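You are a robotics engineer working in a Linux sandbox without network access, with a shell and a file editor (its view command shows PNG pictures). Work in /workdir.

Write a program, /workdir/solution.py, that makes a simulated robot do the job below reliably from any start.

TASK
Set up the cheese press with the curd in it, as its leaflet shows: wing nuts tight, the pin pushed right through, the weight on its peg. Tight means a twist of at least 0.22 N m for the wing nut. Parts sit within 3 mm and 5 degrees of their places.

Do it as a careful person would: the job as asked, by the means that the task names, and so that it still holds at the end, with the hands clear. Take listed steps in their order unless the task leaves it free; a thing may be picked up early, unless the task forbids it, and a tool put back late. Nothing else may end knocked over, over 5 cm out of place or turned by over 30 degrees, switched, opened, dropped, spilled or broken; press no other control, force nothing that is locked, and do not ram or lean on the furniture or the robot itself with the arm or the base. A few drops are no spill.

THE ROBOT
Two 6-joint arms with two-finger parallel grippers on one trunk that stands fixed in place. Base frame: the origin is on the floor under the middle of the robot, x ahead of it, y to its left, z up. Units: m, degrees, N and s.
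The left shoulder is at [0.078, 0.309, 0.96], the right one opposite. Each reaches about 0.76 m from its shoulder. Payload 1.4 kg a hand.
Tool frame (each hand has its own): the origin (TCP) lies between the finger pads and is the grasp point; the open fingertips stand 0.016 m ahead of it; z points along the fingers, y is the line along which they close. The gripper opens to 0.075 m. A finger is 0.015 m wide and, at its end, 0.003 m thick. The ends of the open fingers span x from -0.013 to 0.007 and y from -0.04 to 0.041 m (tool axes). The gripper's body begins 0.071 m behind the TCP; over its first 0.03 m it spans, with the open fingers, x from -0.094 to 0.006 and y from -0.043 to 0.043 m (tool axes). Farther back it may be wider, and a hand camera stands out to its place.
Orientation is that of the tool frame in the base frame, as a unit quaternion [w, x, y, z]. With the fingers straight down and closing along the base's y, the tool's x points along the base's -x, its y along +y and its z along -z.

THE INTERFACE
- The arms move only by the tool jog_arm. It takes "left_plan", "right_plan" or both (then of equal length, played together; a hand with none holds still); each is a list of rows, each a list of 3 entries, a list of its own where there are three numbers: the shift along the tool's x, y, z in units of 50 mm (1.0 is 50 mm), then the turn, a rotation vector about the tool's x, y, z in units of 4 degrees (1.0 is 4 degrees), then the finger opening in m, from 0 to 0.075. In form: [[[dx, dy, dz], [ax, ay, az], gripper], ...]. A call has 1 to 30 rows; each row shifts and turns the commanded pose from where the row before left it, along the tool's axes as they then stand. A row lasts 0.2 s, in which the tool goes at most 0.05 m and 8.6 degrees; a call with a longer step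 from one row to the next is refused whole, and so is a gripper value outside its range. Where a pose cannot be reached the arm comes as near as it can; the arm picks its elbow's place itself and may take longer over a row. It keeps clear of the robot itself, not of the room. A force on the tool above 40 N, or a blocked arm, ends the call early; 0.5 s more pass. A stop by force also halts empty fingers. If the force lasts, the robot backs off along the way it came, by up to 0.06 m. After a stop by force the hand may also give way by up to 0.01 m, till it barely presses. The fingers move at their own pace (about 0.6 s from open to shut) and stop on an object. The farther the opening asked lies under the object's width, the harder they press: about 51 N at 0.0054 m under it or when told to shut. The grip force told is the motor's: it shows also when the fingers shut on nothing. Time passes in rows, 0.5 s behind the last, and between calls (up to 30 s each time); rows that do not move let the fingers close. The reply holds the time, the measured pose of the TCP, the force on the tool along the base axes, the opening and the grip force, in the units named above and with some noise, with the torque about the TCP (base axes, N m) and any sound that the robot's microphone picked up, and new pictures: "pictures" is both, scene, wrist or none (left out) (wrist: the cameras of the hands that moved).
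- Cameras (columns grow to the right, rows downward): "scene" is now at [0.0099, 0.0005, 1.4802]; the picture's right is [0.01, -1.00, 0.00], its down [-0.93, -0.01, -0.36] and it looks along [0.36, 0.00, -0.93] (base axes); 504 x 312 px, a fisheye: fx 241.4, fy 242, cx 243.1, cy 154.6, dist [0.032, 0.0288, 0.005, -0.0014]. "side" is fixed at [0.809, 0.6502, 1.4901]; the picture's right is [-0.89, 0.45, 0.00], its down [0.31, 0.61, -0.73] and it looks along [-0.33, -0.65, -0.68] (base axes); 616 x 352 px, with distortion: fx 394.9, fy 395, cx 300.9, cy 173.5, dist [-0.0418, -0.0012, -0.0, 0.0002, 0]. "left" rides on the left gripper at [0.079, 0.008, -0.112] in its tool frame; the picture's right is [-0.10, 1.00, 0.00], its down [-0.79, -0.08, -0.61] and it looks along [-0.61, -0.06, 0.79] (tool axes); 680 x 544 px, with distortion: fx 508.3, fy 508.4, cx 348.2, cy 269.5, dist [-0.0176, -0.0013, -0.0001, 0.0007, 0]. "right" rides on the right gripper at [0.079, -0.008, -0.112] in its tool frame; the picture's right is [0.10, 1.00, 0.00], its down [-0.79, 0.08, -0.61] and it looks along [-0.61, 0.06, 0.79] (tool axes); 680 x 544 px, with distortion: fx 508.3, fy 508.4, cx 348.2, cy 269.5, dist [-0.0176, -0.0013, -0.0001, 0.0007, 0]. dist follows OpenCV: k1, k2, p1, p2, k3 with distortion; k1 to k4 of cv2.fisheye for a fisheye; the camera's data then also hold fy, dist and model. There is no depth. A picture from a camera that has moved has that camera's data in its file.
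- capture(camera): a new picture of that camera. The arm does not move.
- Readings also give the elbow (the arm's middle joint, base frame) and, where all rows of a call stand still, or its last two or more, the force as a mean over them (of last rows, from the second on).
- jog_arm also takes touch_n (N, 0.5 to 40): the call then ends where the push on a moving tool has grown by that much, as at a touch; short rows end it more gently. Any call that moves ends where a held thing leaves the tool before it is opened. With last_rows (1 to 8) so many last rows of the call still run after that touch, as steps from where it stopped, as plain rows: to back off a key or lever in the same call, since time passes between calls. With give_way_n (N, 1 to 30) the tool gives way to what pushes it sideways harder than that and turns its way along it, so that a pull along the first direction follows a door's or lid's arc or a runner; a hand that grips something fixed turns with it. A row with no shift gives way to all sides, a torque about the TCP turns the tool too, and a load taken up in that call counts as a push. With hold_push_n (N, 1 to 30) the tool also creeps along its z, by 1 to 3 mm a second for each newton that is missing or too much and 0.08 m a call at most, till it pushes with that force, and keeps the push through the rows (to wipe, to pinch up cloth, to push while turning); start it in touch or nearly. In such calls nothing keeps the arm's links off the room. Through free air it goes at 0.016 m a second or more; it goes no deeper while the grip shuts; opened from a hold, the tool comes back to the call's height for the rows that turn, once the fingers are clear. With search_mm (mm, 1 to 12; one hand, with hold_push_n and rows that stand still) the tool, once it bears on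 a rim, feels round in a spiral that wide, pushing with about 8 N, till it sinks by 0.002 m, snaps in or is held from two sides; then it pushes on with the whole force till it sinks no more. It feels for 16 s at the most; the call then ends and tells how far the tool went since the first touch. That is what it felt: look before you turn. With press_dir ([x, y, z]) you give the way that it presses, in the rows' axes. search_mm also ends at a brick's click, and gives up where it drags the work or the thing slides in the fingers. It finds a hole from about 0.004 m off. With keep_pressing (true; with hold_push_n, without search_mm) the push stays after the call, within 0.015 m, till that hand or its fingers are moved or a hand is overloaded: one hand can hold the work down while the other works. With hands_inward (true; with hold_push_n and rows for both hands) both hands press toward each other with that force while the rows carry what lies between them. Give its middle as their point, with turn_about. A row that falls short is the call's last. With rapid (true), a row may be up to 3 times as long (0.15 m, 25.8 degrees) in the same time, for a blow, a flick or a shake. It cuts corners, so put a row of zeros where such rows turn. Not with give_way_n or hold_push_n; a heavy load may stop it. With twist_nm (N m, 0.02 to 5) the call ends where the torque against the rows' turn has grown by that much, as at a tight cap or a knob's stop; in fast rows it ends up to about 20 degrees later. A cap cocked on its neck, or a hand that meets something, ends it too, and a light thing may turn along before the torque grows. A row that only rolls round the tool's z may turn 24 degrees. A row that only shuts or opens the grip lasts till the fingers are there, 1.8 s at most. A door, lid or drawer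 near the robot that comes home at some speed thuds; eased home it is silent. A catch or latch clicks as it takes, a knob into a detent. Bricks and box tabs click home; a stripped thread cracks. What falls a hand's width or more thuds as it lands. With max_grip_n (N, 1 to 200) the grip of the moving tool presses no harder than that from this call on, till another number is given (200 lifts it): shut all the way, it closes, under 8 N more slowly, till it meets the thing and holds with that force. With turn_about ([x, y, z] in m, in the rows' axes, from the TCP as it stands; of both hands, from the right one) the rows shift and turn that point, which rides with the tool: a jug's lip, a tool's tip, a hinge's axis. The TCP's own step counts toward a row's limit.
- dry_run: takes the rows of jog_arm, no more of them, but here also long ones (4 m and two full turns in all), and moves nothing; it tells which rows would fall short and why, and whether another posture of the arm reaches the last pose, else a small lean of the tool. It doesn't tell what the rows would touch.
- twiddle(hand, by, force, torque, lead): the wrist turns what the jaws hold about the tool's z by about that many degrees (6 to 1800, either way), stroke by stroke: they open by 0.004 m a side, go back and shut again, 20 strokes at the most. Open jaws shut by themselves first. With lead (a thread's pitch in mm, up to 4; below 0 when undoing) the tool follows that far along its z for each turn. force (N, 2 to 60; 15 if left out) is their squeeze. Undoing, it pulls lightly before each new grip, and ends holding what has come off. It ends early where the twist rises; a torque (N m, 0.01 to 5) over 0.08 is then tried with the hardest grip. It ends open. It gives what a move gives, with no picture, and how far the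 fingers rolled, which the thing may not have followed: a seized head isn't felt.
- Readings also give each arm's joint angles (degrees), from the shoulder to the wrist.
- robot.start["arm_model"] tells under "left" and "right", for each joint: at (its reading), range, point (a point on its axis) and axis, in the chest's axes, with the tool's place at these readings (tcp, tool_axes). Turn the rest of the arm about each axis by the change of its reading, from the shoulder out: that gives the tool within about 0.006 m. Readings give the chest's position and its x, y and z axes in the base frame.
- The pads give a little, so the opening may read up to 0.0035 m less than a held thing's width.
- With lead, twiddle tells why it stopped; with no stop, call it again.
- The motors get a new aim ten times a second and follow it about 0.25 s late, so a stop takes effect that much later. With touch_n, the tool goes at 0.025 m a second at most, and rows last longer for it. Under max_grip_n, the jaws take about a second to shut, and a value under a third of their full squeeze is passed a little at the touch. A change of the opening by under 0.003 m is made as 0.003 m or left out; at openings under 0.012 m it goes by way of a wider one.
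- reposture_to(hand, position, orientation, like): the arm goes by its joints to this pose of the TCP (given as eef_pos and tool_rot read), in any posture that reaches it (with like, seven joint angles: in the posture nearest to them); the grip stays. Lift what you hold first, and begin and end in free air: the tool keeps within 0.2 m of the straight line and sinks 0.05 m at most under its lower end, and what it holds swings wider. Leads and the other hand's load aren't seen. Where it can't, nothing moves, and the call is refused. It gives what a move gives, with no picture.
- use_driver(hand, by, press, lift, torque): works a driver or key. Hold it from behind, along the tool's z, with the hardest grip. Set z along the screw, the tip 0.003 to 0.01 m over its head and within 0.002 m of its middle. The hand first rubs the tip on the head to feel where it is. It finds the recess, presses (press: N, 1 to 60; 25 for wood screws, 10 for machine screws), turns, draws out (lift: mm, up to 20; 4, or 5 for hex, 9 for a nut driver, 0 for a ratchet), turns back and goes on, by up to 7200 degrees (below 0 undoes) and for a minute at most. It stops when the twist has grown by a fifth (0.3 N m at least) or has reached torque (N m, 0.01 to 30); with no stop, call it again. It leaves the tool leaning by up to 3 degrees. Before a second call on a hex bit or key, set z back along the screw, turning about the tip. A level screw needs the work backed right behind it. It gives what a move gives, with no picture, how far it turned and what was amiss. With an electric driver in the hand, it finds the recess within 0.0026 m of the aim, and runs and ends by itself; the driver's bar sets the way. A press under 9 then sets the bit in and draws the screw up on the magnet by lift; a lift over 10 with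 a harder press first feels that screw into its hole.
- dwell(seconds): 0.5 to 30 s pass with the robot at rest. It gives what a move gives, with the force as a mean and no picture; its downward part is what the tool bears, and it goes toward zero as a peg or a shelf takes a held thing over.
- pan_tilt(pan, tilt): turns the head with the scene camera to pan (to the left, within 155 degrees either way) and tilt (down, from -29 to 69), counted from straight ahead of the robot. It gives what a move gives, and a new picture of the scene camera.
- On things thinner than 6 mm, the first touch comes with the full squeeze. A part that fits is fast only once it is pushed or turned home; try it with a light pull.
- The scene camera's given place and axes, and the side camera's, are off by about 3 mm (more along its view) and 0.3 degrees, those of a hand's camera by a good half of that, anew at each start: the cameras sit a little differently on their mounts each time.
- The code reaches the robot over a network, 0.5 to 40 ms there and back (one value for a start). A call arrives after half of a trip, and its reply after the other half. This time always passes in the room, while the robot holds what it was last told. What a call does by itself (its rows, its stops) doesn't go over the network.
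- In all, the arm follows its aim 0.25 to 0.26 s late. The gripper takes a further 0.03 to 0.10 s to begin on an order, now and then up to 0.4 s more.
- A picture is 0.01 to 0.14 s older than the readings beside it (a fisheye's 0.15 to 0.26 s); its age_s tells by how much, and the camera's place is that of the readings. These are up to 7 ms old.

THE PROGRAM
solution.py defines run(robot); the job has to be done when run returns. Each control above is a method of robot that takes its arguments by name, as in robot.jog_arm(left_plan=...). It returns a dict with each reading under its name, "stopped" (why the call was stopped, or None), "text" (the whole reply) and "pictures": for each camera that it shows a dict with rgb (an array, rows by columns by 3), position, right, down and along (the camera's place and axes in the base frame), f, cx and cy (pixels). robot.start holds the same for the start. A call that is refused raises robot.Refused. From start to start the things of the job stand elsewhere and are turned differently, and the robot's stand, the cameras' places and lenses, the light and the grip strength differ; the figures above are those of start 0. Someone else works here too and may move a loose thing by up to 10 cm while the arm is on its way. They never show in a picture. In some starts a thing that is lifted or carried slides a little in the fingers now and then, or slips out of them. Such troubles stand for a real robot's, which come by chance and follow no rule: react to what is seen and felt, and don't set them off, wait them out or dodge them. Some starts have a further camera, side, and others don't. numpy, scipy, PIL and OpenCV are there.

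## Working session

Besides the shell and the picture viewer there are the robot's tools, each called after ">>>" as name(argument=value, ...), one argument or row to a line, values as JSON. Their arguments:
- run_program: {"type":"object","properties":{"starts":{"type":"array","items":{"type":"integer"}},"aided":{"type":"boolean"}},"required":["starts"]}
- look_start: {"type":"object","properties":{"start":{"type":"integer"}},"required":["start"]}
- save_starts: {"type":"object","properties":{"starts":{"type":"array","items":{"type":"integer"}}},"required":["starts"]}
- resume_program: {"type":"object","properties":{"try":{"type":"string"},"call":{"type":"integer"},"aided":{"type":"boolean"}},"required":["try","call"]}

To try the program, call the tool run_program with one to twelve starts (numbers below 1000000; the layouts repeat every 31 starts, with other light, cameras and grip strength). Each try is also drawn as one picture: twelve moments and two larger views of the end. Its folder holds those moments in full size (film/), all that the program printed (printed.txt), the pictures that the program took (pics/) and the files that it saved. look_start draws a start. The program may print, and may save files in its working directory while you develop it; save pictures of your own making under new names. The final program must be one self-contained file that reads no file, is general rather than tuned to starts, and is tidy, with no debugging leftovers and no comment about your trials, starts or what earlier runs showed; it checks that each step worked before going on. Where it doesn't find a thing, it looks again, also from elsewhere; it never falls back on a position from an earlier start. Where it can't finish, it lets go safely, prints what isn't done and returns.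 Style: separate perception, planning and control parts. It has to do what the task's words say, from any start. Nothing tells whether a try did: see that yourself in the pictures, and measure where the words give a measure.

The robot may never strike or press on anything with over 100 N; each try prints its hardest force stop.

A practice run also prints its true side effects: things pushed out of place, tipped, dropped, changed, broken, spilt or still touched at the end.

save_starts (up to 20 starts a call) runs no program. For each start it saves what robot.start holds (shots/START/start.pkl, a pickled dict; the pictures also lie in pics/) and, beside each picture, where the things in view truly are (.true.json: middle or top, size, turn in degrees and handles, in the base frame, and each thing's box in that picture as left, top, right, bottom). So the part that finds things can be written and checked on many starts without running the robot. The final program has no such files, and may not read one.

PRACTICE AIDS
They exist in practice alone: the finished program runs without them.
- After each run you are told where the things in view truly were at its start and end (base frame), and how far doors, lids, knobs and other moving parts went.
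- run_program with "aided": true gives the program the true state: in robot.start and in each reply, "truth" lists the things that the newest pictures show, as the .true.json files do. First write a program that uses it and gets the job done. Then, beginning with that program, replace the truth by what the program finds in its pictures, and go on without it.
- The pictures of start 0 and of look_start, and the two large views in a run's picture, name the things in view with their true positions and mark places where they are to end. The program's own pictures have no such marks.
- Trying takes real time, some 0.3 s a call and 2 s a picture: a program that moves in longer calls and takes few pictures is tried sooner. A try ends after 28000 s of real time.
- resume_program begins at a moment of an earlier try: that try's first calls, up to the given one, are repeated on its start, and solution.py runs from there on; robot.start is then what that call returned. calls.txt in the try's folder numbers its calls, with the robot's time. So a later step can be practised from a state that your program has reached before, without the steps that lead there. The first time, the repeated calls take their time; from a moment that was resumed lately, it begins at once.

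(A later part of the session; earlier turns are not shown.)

```bash
cd /workdir; cat src/80_hands.py
```

```text
class Hands:
    """What the two hands can do with the things of a scene."""

    PARK = np.array([-22, 4, 98, 75, 90, 0]) * DEG

    def __init__(self, robot):
        self.rig, self.docking = Rig(robot), None
        self.arms = self.rig.arms
        self.scene = Scene({hand: arm.limb for hand, arm in self.arms.items()})

    def space(self, arm, **options):
        return Space(self.scene, arm.hand, self.rig.postures(), **options)

    def partner(self, arm):
        return self.arms[other_than(arm.hand)]

    def move(self, arm, joints, close=()):
        """Goes round what is in the way."""
        probes, ends, detours = hand_probes(arm.opening or arm.gap, self.scene.held(arm.hand)), (arm.joints(), joints), []
        space = self.space(arm, close=[*close, *self.nearby(arm, probes)])
        for _ in range(3):
            if stops := space.route(*ends, probes, detours=detours):
                return self.rig.travel(arm, stops)
            detours = [stop for end in ends for stop in space.detours(end, probes)]
        raise Trouble(f"the {arm.hand} arm finds no free way")

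    def nearby(self, arm, probes):
        points = carry(arm.tool(), probes)
        return [thing for thing in self.scene.things if thing.parent not in HANDS
                and thing.shape.distance(carry(inverse(thing.pose()), points)).min() < 0.01]

    def park(self, *arms):
        for arm in arms or self.arms.values():
            if effort(arm.joints(), self.PARK) > 0.15:
                self.move(arm, self.PARK)

    def parked(self):
        """The postures of the arms when they are out of each other's way."""
        return {hand: Posture(arm.limb, self.PARK, 0, WIDE_OPEN) for hand, arm in self.arms.items()}

    # ---- Looking ----

    def look_round(self, count):
        """Pictures of the whole table from both hands, taken from above whatever may stand on it."""
        scene, views = self.scene, []
        cells = np.pad(scene.cells(0.03), ((0, 0), (0, 1)), constant_values=TABLE_TOP + 0.02)
        middle = np.mean([board.middle()[1] for board in scene.all("board")])
        for hand, arm in self.arms.items():
            arm.opening = WIDE_OPEN
            own = cells[((cells[:, 1] - middle) * arm.limb.side > -0.12) & (cells[:, 0] < 0.77)]
            for joints in survey_postures(self.space(arm), self.rig.lenses[hand], own, arm.joints(), count, scene.rng):
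                with contextlib.suppress(Trouble):
                    self.move(arm, joints)
                    views.append(self.rig.look(hand))
            self.park(arm)
        return views

    def watch(self, arm, points, eyes, distances, later=(), screens=()):
        """Takes the hand's camera to where it shows the points, across the way in which the eyes look."""
        probes = hand_probes(WIDE_OPEN)
        if self.space(arm).room(arm.joints()[None], probes)[0] < 0.02:
            self.park(arm)
        arm.opening, screens = WIDE_OPEN, [*screens, *self.partner(arm).posture.bodies()]
        for joints in viewpoints(self.space(arm, later=later), self.rig.lenses[arm.hand], points, screens, eyes,
                                 self.scene.rng, distances)[:10]:
            if self.space(arm).route(arm.joints(), joints, probes, [0.018]):
                try:
                    self.move(arm, joints)
                    return True
                except Trouble:
                    self.park(arm)
        return False

    def looks(self, thing, radius):
        """Yields views of a thing and of this much room round it: from two sides, and then from three."""
        middle, views = thing.middle(), []
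        arm = min(self.arms.values(), key=lambda arm: (bool(self.scene.held(arm.hand)), norm(arm.chain.foot - middle)))
        self.park(self.partner(arm))
        points = np.vstack([carry(thing.pose(), at_most(thing.shape.sparse, 24)[0]),
                            middle + grid(*[both(radius / 2)] * 2, [0])])
        screens = [(t.shape, t.pose(self.rig.postures())) for t in self.scene.besides(thing) if t.kind != "board"]
        far = 0.2 + 0.6 * (radius + thing.shape.reach)
        for count in range(3):
            if self.watch(arm, points, [view.pose()[:3, 3] for view in views], (far, far + 0.1), screens=screens):
                views.append(self.rig.look(arm.hand))
            if count and views:
                yield views

    def inspect(self, thing, radius):
        """Looks for a thing within a radius of where it was."""
        return any(self.scene.locate(thing, views, radius) for views in self.looks(thing, radius))

    def examine(self, seat):
        """Looks whether a part that is not known to be elsewhere is in its seat.

        If it does not show, one that might be fast there is forgotten rather than pulled at.
        """
        scene = self.scene
        seat.thing = thing = Thing(seat.kind, seat.guesses[0], seat.spread)
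        thing.assume(thing.guess, seat.spread, scene.all(seat.host)[0], seat.foci.mean(axis=0))
        if sum(other.kind == seat.kind for other in scene.besides(thing)) == COUNTS[seat.kind]:
            return False
        found = any(scene.discover(thing, seat.guesses, views)
                    for views in self.looks(thing.parent if seat.host == "lever" else thing, 0.04))
        if not found and seat.kind in ("nut", "pin"):
            scene.things = scene.besides(thing)
        return found

    # ---- Taking and letting go ----

    def track(self, arm, thing):
        """Looks at a thing in front of the hand; False if it is no longer there."""
        views = [self.rig.look(arm.hand)]
        if thing.parent:
            self.scene.catch(*self.scene.all("base"), views, self.scene.press())
        return self.scene.catch(thing, views) > 0.33

    def reach_for(self, arm, thing, take):
        """Brings the open fingers round a thing; False if it is no longer where it was."""
        def tool():
            return thing.pose() @ take.take

        def miss(short):
            return norm(carry(arm.tool(), stroke.focus) - carry(stroke.before(tool(), short), stroke.focus))

        if not self.scene.held(other_than(arm.hand)):
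            self.park(self.partner(arm))
        arm.opening = take.pinch.opening
        self.move(arm, arm.reaching(tool() @ shift(-Z * BACK)), [thing])
        if not self.track(arm, thing):
            return False
        thing.recentre()
        stroke = Stroke(arm.chain, tool(), tool()[:3, 2], grid([0], both(arm.opening / 2), [FINGERTIP]), 0.028)
        for allowed in np.linspace(2, 4, 8) * MM:
            self.rig.stroke(arm, stroke, tool(), stroke.length)
            if not self.track(arm, thing):
                return False
            if miss(stroke.length) < allowed + MM:
                self.rig.stroke(arm, stroke, tool())
                arrived = miss(0) < allowed
                if not self.track(arm, thing) or miss(0) < allowed + arrived * take.pinch.width / 15:
                    return True
                self.rig.glide(arm, stroke.before(tool(), BACK))
        raise Trouble(f"the fingers do not get round the {thing.kind}")

    def holds(self, arm):
        """Whether the hand's camera shows its part between the fingers."""
        thing = self.scene.held(arm.hand)
        return self.scene.catch(thing, [self.rig.look(arm.hand)], [thing]) > 0.25

    def seize(self, arm, thing, take):
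        tool = arm.tool()
        self.rig.grip(arm, 0, SQUEEZE.get(thing.kind, 25))
        take.attach(thing, tool, arm.gap)

    def pick(self, thing, take):
        """Takes a thing and lifts it; False if it is no longer where it was."""
        arm = self.arms[take.hand]
        self.scene.failed_takes.append(thing.pose() @ take.take)
        there = self.reach_for(arm, thing, take)
        if there:
            tool, lying = arm.tool(), thing.pose()
            self.seize(arm, thing, take)
            arm.burden = BURDEN.get(thing.kind, 0)
            self.rig.advance(arm, Z * BACK, 0.008)
            if not self.holds(arm) or carry(thing.local(), thing.pivot)[2] > 0.006:
                self.rig.glide(arm, shift(Z * 0.003) @ tool)
                thing.assume(lying, FREE)
                self.let_go(arm)
                raise Trouble(f"the {thing.kind} is not in the hand as it should be")
        self.scene.failed_takes.pop()
        return there

    def let_go(self, arm):
        """Eases the grip, opens the fingers a little and draws them back."""
        width, arm.burden = arm.gap, 0
        self.rig.relax(arm)
        for spare in (0.003, 0.006, 0.009, 0.016) if width > 0.04 else (0.016,):
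            self.rig.grip(arm, min(WIDE_OPEN, width + spare))
        self.rig.advance(arm, -0.035 * arm.tool()[:3, 2], 0.007)

    def put_down(self, arm, stage):
        thing = self.scene.held(arm.hand)
        costs = stage.table(self.space(arm, close=self.scene.press()), inverse(thing.local())[None], arm.gap)[0]
        if costs.min() == np.inf:
            raise Trouble(f"the {thing.kind} cannot be put down as it is held")
        pose = stage.poses[np.argmin(costs)]
        tool = shift(-Z * 0.002) @ pose @ inverse(thing.local())
        self.move(arm, arm.reaching(shift(Z * 0.032) @ tool), [thing])
        stroke = Stroke(arm.chain, tool, -Z, carry(thing.local(), thing.shape.middle)[None], 0.016)
        self.rig.stroke(arm, stroke, tool, stroke.length)
        self.scene.follow([self.rig.look(arm.hand)], [thing])
        self.rig.stroke(arm, stroke, shift(-Z * 0.002) @ pose @ inverse(thing.local()))
        thing.assume(pose, FREE)
        self.let_go(arm)

    def drag(self, base, take, way, after):
        """Pulls the base by a rod, unless it is no longer where it was."""
        arm = self.arms[take.hand]
        if not self.reach_for(arm, base, take):
            return
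        self.rig.grip(arm, 0, SQUEEZE["base"])
        last = shift(way) @ arm.tool()
        path = arm.line(arm.tool(), last, 0.008)
        extras = [arm.exerting(joints, 5 * unit(way), arm.chain.tool(joints)[:3, 3]) for joints in path]
        self.rig.send({arm: arm.glide_rows(path, extras) + arm.still(1)}, may_stop=True)
        base.assume(levelled(shift((arm.tool() - last)[:3, 3]) @ after), LEVEL)
        self.let_go(arm)

    # ---- Fitting parts ----

    def dock(self, arm, seat):
        scene, seat.tried = self.scene, True
        self.docking = Docking(self.space(arm, close=scene.press()), scene.held(arm.hand), scene.all(seat.host)[0],
                               seat, arm.gap)
        return self.docking

    def present(self, arm, seat):
        """Brings the held part in front of its seat."""
        docking = self.dock(arm, seat)
        self.move(arm, arm.reaching(docking.tool(seat.depth + 0.02)), self.scene.press())
        if not self.holds(arm):
            raise Trouble(f"the {docking.thing.kind} has slipped")
        self.rig.glide(arm, docking.tool(seat.depth + 0.015))
        self.attend(arm)

    def attend(self, arm):
        """Brings the other hand's camera to where it sees the part meet its fit."""
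        scene, docking, postures, watcher = self.scene, self.docking, self.rig.postures(), self.partner(arm)
        last = docking.tool(docking.drop)
        later = np.nan_to_num(arm.chain.solve(np.array([last, last @ shift(-Z * 0.035)])))
        screens = [(t.shape, t.pose(postures)) for t in scene.press() + [docking.thing]]
        eyes = [arm.limb.camera.pose(postures)[:3, 3]]
        for last_try in (False, False, True):
            watching = self.watch(watcher, docking.sights(scene.press()), eyes, (0.22, 0.48), later, screens)
            docking.eyes = HANDS if watching else [arm.hand]
            with contextlib.suppress(() if last_try else Trouble):
                return self.measure(14)
            eyes.append(watcher.limb.camera.pose(self.rig.postures())[:3, 3])

    def measure(self, reach=8):
        """Looks how the held part stands to its seat."""
        scene, thing = self.scene, self.docking.thing
        views = [self.rig.look(hand) for hand in self.docking.eyes]
        things, doubts = scene.press() + [thing], scene.shifting(self.docking.host) + [thing]
        scene.follow(views, doubts, things, (reach, reach // 2))
        for doubted in doubts:
            if scene.catch(doubted, views, things) < (0.45 if doubted.kind == "base" else 0.22):
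                raise Trouble(f"the {doubted.kind} is not where it should be")
        scene.follow(views, things, things, (3, 3))
        return self.docking.errors(self.rig.postures())

    def enter(self, arm):
        """Lines the part up in front of its fit and makes the stroke that brings it in."""
        def tool():
            return shift(docking.trim) @ docking.tool(max(seat.depth - seat.entry, docking.drop - 0.5 * MM))

        docking, seat = self.docking, self.docking.seat
        stroke = Stroke(arm.chain, tool(), -docking.way(), carry(docking.thing.local(), seat.foci), seat.entry + 0.011)
        self.rig.stroke(arm, stroke, tool(), seat.entry + 0.011)
        self.measure()
        for allowed in np.linspace(1, 1.8, 4) * MM + norm(docking.trim):
            self.rig.stroke(arm, stroke, tool(), seat.entry + 0.007)
            if self.measure()[1] < allowed:
                break
        self.rig.stroke(arm, stroke, tool())
        if seat.push:
            self.rig.scrub(arm, tool(), stroke.focus, stroke.way, seat.push)

    def sink(self, arm):
        """Works the part along its fit for as long as it goes, only a little at a time till it is surely in."""
        docking, depth = self.docking, self.docking.seat.depth
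        last, (lift, aside, _) = depth + 0.5 * MM, self.measure()
        while docking.drop + 0.0015 < lift < last - MM and aside < 0.003:
            bite, size = (0.06, 1) if lift < depth - 0.004 else (0.007, 0.8)
            self.rig.ease(arm, docking.tool(lift), docking.tool(max(docking.drop - 0.003, lift - bite)), 0.003, size)
            last, (lift, aside, _) = lift, self.measure()
        return lift, aside

    def insert(self, arm):
        """Brings the part in, as far as it is to go before it is let go."""
        depth, end = self.docking.seat.depth, self.docking.drop
        for allowed in np.linspace(1.8, 3, 8) * MM:
            self.enter(arm)
            lift, aside = self.sink(arm)
            if lift < end + np.clip((depth - end) / 5, 0.002, 0.006) and aside < allowed:
                return
            self.docking.missed(self.rig.postures(), self.scene.rng)
            self.back_out(arm)
        raise Trouble(f"the {self.docking.thing.kind} does not go into its place")

    def back_out(self, arm):
        docking, depth = self.docking, self.docking.seat.depth
        if docking.thing.kind == "pin" and docking.errors(self.rig.postures())[0] < depth - 0.003:
            self.wriggle(arm, depth)
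        lift, aside, _ = docking.errors(self.rig.postures())
        if lift < depth + 0.01 and aside < 0.02:
            self.rig.advance(arm, docking.way() * (depth + 0.012 - lift))

    def leave(self, arm):
        """Lets go of a part in its seat, and looks whether it stays there."""
        docking, self.docking = self.docking, None
        docking.settle(self.rig.postures())
        try:
            self.let_go(arm)
        except Trouble:
            self.park(self.partner(arm), arm)
        if not self.scene.confirm(docking.thing, [self.rig.look(hand) for hand in docking.eyes]):
            raise Trouble(f"the {docking.thing.kind} does not sit well")
        docking.seat.thing = docking.thing

    # ---- The pin ----

    def wriggle_rows(self, arm, push):
        lift = self.docking.errors(self.rig.postures())[0]
        return arm.wriggle_rows(self.docking.tool(lift), self.docking.pose(lift)[:3, 3], -push * self.docking.way())

    def wriggle(self, arm, end):
        """Twists the pin along its tight fit to a lift, or as far as it goes; a plain push would shove the press.

        Tells the last lift at which the pin has been seen in line with its hole.
        """
        lift, aside, _ = self.measure()
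        sense, lifts = 1 if end < self.docking.seat.depth else -1, [np.inf]
        while aside < np.interp(self.docking.seat.depth - lift, [0.001, 0.004], [0.002, 0.004]):
            lifts.append(lift)
            if sense * (lift - end) < 0 or len(lifts) > 4 and sense * (lifts[-4] - lift) < MM:
                break
            self.rig.send({arm: self.wriggle_rows(arm, sense * PIN_PUSH)})
            lift, aside, _ = self.measure()
        self.rig.relax(arm)
        return lifts[-1]

    def start_pin(self, arm):
        """Brings the pin through the first cheek of the fork, up to the lever."""
        for _ in range(8):
            self.enter(arm)
            if self.wriggle(arm, AT_LEVER) < self.docking.seat.depth - 0.004:
                return
            self.docking.missed(self.rig.postures(), self.scene.rng)
            self.back_out(arm)
        raise Trouble("the pin does not find the hole in the fork")

    def thread_lever(self, arm):
        """The other hand holds the lever level, and shifts it to and fro till the pin finds its hole."""
        def level(shifts):
            lowered = shift(np.outer(shifts, X) - Z * MM) @ turn(-Y * 1.2 * DEG, seat.foci[0])
            return bridge.pose() @ seat.pose @ lowered @ inverse(lever.local())

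        helper, (lever,), bridge = self.partner(arm), self.scene.all("lever"), self.docking.host
        seat = seat_of("lever")
        take = Levelling(self.scene, self.rig.postures(), helper.hand).best(arm.joints())
        if not self.reach_for(helper, lever, take):
            raise Trouble("the lever is not in its fork")
        try:
            self.rig.grip(helper, 0, 10)
            lever.assume(inverse(helper.tool()) @ lever.pose(), spread_of(0.6, 0.3), helper.hand, seat.foci[0])
            self.scene.follow([self.rig.look(helper.hand)], [lever])
            for sweep in np.minimum(np.arange(7) * 0.75, 3) * MM:
                self.rig.settle(helper, level([0])[0])
                centres = helper.centres(level(sweep * np.sin(np.linspace(0, 2 * np.pi, 24))))
                self.rig.send({arm: self.wriggle_rows(arm, PIN_PUSH), helper: helper.hum_rows(centres, 0.9)})
                if self.measure()[0] < IN_LEVER:
                    break
        finally:
            threaded = self.docking.errors(self.rig.postures())[0] < IN_LEVER
            lever.assume(seat.pose if threaded else seat.tipping @ seat.pose, PINNED if threaded else seat.spread,
                         bridge, seat.foci[0])
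            self.let_go(helper)

    def work_pin(self, arm):
        """Works the pin on through the lever and into the second cheek, as far as that goes well."""
        with contextlib.suppress(Trouble):
            for _ in range(3):
                if self.docking.errors(self.rig.postures())[0] > IN_LEVER:
                    with contextlib.suppress(Trouble):
                        self.thread_lever(arm)
                    self.attend(arm)
                if self.wriggle(arm, IN_CHEEK) < IN_SPAN:
                    break

    def insert_pin(self, arm):
        pin = self.docking.thing
        pin.assume(pin.local(), spread_of(0.7, 0.6), arm.hand, pin.pivot)
        self.start_pin(arm)
        self.work_pin(arm)

    def resume_pin(self, seat, take):
        """Takes a pin that still stands far out of the fork by its head again, and works it on."""
        arm, pin = self.arms[take.hand], seat.thing
        if self.reach_for(arm, pin, take):
            self.seize(arm, pin, take)
            pin.assume(pin.local(), spread_of(0.7, 0.6), arm.hand, pin.pivot)
            try:
                self.dock(arm, seat)
                self.attend(arm)
                self.work_pin(arm)
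            finally:
                self.docking = None
                pin.assume(pin.pose(self.rig.postures()), LOCATED)
                self.let_go(arm)

    def squeeze_pin(self, seat, take):
        """Presses the pin home between the fingers, which puts no load on the press."""
        arm, bridge, lift = self.arms[take.hand], seat.thing.parent, seat.lift()
        if self.reach_for(arm, bridge, take):
            tool = arm.tool()
            try:
                self.rig.grip(arm, take.pinch.width + 0.002, 200)
                for closed in np.arange(0.002, lift + 0.011, 0.004):
                    arm.opening = take.pinch.width - closed
                    self.rig.glide(arm, shift(bridge.pose()[:3, 1] * min(closed - 0.002, lift) / 2) @ tool)
            finally:
                self.let_go(arm)

    # ---- The wing nuts ----

    def screw(self, nut, take, angle):
        """One stroke on a nut; True once it is down on the bridge and tight."""
        arm, rig = self.arms[take.hand], self.rig
        if not self.reach_for(arm, nut, take):
            raise Trouble("the nut is not on its rod")
        rig.grip(arm, 0, 20)
        if arm.gap < take.pinch.width - 0.006:
            self.let_go(arm)
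            return False
        start, gap, axis = arm.tool(), thread_left(nut), pose_of(nut.parent.pose()[:3, :3], nut.pose()[:3, 3])
        tight = rig.wind(arm, axis, angle, (7.4 if gap > LAST_TURN else 3.5) * DEG, 0.2) and gap < 2 * LAST_TURN
        if tight:
            rig.grip(arm, 0, 200)
            rig.relax(arm)
            tight = rig.wind(arm, axis, 18 * DEG, 0.8 * DEG, FIRM_TWIST)
        turned = -rotation_vector(arm.tool() @ inverse(start))[2]
        turned = (turned + np.pi / 2) % (2 * np.pi) - np.pi / 2
        nut.assume(nut.local() @ shift(-Z * turned * PITCH * MM / (2 * np.pi)) @ turn(-Z * turned), ON_THREAD, nut.parent)
        self.scene.follow([rig.look(arm.hand)], [nut.parent, nut])
        self.let_go(arm)
        return tight

    # ---- The weight ----

    def swing_lever(self, weight, take, vector):
        """Takes the weight's load off the lever, and shifts both sideways."""
        arm, lever = self.arms[take.hand], weight.parent
        if self.reach_for(arm, weight, take):
            tool = shift(vector + Z * MM) @ arm.tool() @ shift(Y * carry(inverse(arm.tool()), weight.middle()))
            try:
                self.rig.grip(arm, 0, SQUEEZE["weight"])
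                arm.burden = BURDEN["weight"]
                self.rig.ease(arm, arm.tool(), tool, MM, 1.2)
                self.rig.ease(arm, tool, shift((tool - arm.tool())[:3, 3] * [0.8, 0.8, 0]) @ tool, MM, 1.2)
            finally:
                lever.assume(seat_of("lever").pose, PINNED, lever.parent, lever.pivot)
                self.let_go(arm)

    # ---- After a mishap ----

    def disengage(self):
        """Takes the hands away from whatever they touch; a part that is still held stays in its hand."""
        for arm in sorted(self.arms.values(), key=lambda arm: bool(self.scene.held(arm.hand))):
            thing = self.scene.held(arm.hand)
            with contextlib.suppress(Trouble):
                if thing and not self.holds(arm) and arm.gap < 0.003:
                    self.scene.things.remove(thing)
                    self.let_go(arm)
                elif thing and self.docking:
                    self.docking.eyes = [arm.hand]
                    self.back_out(arm)
                elif not thing and not arm.opening:
                    self.let_go(arm)
            with contextlib.suppress(Trouble):
                self.park(arm)
        self.docking = None
        self.park()

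    def unload(self, arm):
        """Puts the held part on a free place: as it should stand if that can be done, else as it is held."""
        thing = self.scene.held(arm.hand)
        mover = Mover(self.scene, self.rig.postures(), thing)
        try:
            self.put_down(arm, mover.staging())
        except Trouble:
            if not thing.parent:
                raise
            self.put_down(arm, mover.as_held())
```

```bash
cd /workdir; cat src/90_job.py
```

```text
# ======================================================================================
# The job
# ======================================================================================

class Job:
    """The leaflet's steps, each checked and tried again if it goes wrong."""

    TRIES = 5
    HEAD_TURNS = ((0, 62), (8, 55), (-8, 68))

    def __init__(self, robot):
        self.hands, self.seats = Hands(robot), seats()
        self.rig, self.scene = self.hands.rig, self.hands.scene
        self.done = self.mishaps = 0

    def steps(self):
        """Pairs of a step's name and of what does it."""
        means = {"nut": ("tightening", self.tighten), "pin": ("pushing through", self.push_through),
                 "weight": ("hanging", self.hang)}
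        steps = [("finding the parts", self.survey), ("clearing the base", self.clear_base),
                 ("bringing the base within reach", self.bring_base)]
        for seat in self.seats:
            doing, step = means.get(seat.kind, ("fitting", self.install))
            steps.append((f"{doing} the {seat.kind}", functools.partial(step, seat)))
        return steps + [("taking the hands clear", self.hands.park)]

    def attempt(self, name, step):
        for _ in range(self.TRIES):
            try:
                step()
                return True
            except (Trouble, ValueError) as trouble:
                print(f"While {name}: {trouble}.")
                self.mishaps += 1
                self.recover()
        return False

    def recover(self):
        """Empties and parks the hands, and finds the press again."""
        for _ in range(3):
            try:
                self.hands.disengage()
                if self.done:
                    self.find_base()
                for hand, arm in self.hands.arms.items():
                    if self.scene.held(hand):
                        self.hands.unload(arm)
                return self.hands.park()
            except (Trouble, ValueError) as trouble:
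                print(f"While clearing up: {trouble}.")

    # ---- Finding things ----

    def survey(self):
        hands, scene = self.hands, self.scene
        scene.unseen_height = 0.16
        hands.park()
        head_view = self.rig.look_from_head(*self.HEAD_TURNS[self.mishaps % 3])
        scene.learn_table(head_view)
        scene.learn_things(head_view, hands.look_round(8))
        if not scene.all("base"):
            raise Trouble("the base is not to be seen")
        scene.unseen_height = 0
        for thing in scene.things:
            thing.recentre()

    def review(self):
        """Looks over the whole table again, for what has been missed, moved or dropped."""
        self.hands.park()
        self.scene.unseen_height = 0.12
        try:
            views = self.hands.look_round(7)
        finally:
            self.scene.unseen_height = 0
        self.scene.review(views)

    def find(self, kind, place):
        """The loose part of a kind that lies nearest to a place, seen from close by."""
        for _ in range(3):
            for thing in sorted(set(self.scene.all(kind)) & set(self.scene.loose()), key=lambda t: norm(t.middle() - place)):
                if self.hands.inspect(thing, 0.04) or self.hands.inspect(thing, 0.14):
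                    return thing
                self.scene.things.remove(thing)
            self.review()
        raise Trouble(f"the {kind} is not to be seen")

    def find_base(self):
        base, = self.scene.all("base")
        if not any(self.hands.inspect(base, radius) for radius in (0.06, 0.15, 0.15)):
            raise Trouble("the base is not to be seen")

    # ---- The steps ----

    def clear_base(self):
        """Puts aside what lies on the base."""
        for kind, place in [(thing.kind, thing.middle()) for thing in self.scene.on_base()]:
            thing = self.find(kind, place)
            mover = Mover(self.scene, self.hands.parked(), thing)
            stage = mover.staging()
            take, = mover.takes(thing.pose()[None], stage)
            if take.hand and thing in self.scene.on_base():
                if not self.hands.pick(thing, take):
                    raise Trouble(f"the {kind} has been moved")
                self.hands.put_down(self.hands.arms[take.hand], stage)

    def bring_base(self):
        base, = self.scene.all("base")
        drag = Drag(self.scene, base)
        for _ in range(6):
            for rod, way, after in drag.plan(self.scene.loose()):
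                take = drag.grasp(self.hands.parked(), rod, way, after)
                if take.hand:
                    break
            else:
                return
            self.hands.drag(base, take, way, after)
            self.hands.park()
            self.find_base()

    def fetch(self, seat):
        """Takes a part in a way in which it reaches its seat; tells the arm that holds it."""
        hands, scene = self.hands, self.scene
        host = scene.all(seat.host)[0]
        place = carry(host.pose(), seat.pose[:3, 3])
        for _ in range(6):
            thing = self.find(seat.kind, place)
            take, goal = Mover(scene, hands.parked(), thing).plan(goal_of(seat, host.pose()))
            if hands.pick(thing, take):
                if goal.exact:
                    return hands.arms[take.hand]
                hands.put_down(hands.arms[take.hand], goal)
            place = thing.middle()
        raise Trouble(f"the {seat.kind} cannot be brought to its place")

    def install(self, seat):
        """Brings a part into its seat, unless an earlier try has left it there."""
        hands, (base,) = self.hands, self.scene.all("base")
        base.assume(levelled(base.pose()), STANDING)
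        if seat.tried and hands.examine(seat):
            return
        arm = self.fetch(seat)
        hands.present(arm, seat)
        (hands.insert_pin if seat.kind == "pin" else hands.insert)(arm)
        hands.leave(arm)

    def tighten(self, seat):
        self.install(seat)
        turning = Turning(self.scene, self.hands.parked(), seat)
        for _ in range(100):
            if self.hands.screw(seat.thing, *turning.take(seat.thing)):
                return
        raise Trouble("the nut does not get tight")

    def checks(self, seat):
        """Fits a part, and then yields it each time that it has been looked at again."""
        if not seat.tried:
            self.install(seat)
        for _ in range(5):
            self.install(seat)
            yield seat.thing
        raise Trouble(f"the {seat.kind} does not get right to its place")

    def take_round(self, part, pinches):
        for take in takes_round(self.scene, self.hands.parked(), part, pinches):
            self.scene.failed_takes.append(part.pose() @ take.take)
            return take
        raise Trouble(f"no hand gets round the {part.kind}")

    def push_through(self, seat):
        for pin in self.checks(seat):
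            if seat.lift() < THROUGH:
                return
            if seat.lift() < IN_SPAN:
                self.hands.squeeze_pin(seat, self.take_round(pin.parent, [squeezing(seat.lift())]))
                continue
            take, = Mover(self.scene, self.hands.parked(), pin).takes(pin.pose()[None], goal_of(seat, pin.parent.pose()))
            if take.hand:
                self.hands.resume_pin(seat, take)

    def hang(self, seat):
        """The lever has play in its fork, so it is swung to the middle by its weight."""
        for weight in self.checks(seat):
            bridge = weight.parent.parent.pose()
            aside = carry(inverse(bridge), weight.middle())[1]
            if abs(aside) < 0.0025:
                return
            self.hands.swing_lever(weight, self.take_round(weight, PINCHES["weight"]), -aside * bridge[:3, 1])


def run(robot):
    job = Job(robot)
    steps = job.steps()
    while job.done < len(steps) and job.attempt(*steps[job.done]):
        job.done += 1
    if job.done < len(steps):
        print("Not done: " + ", ".join(name for name, _ in steps[job.done:]) + ".")
    else:
        print("The press is set up.")
```

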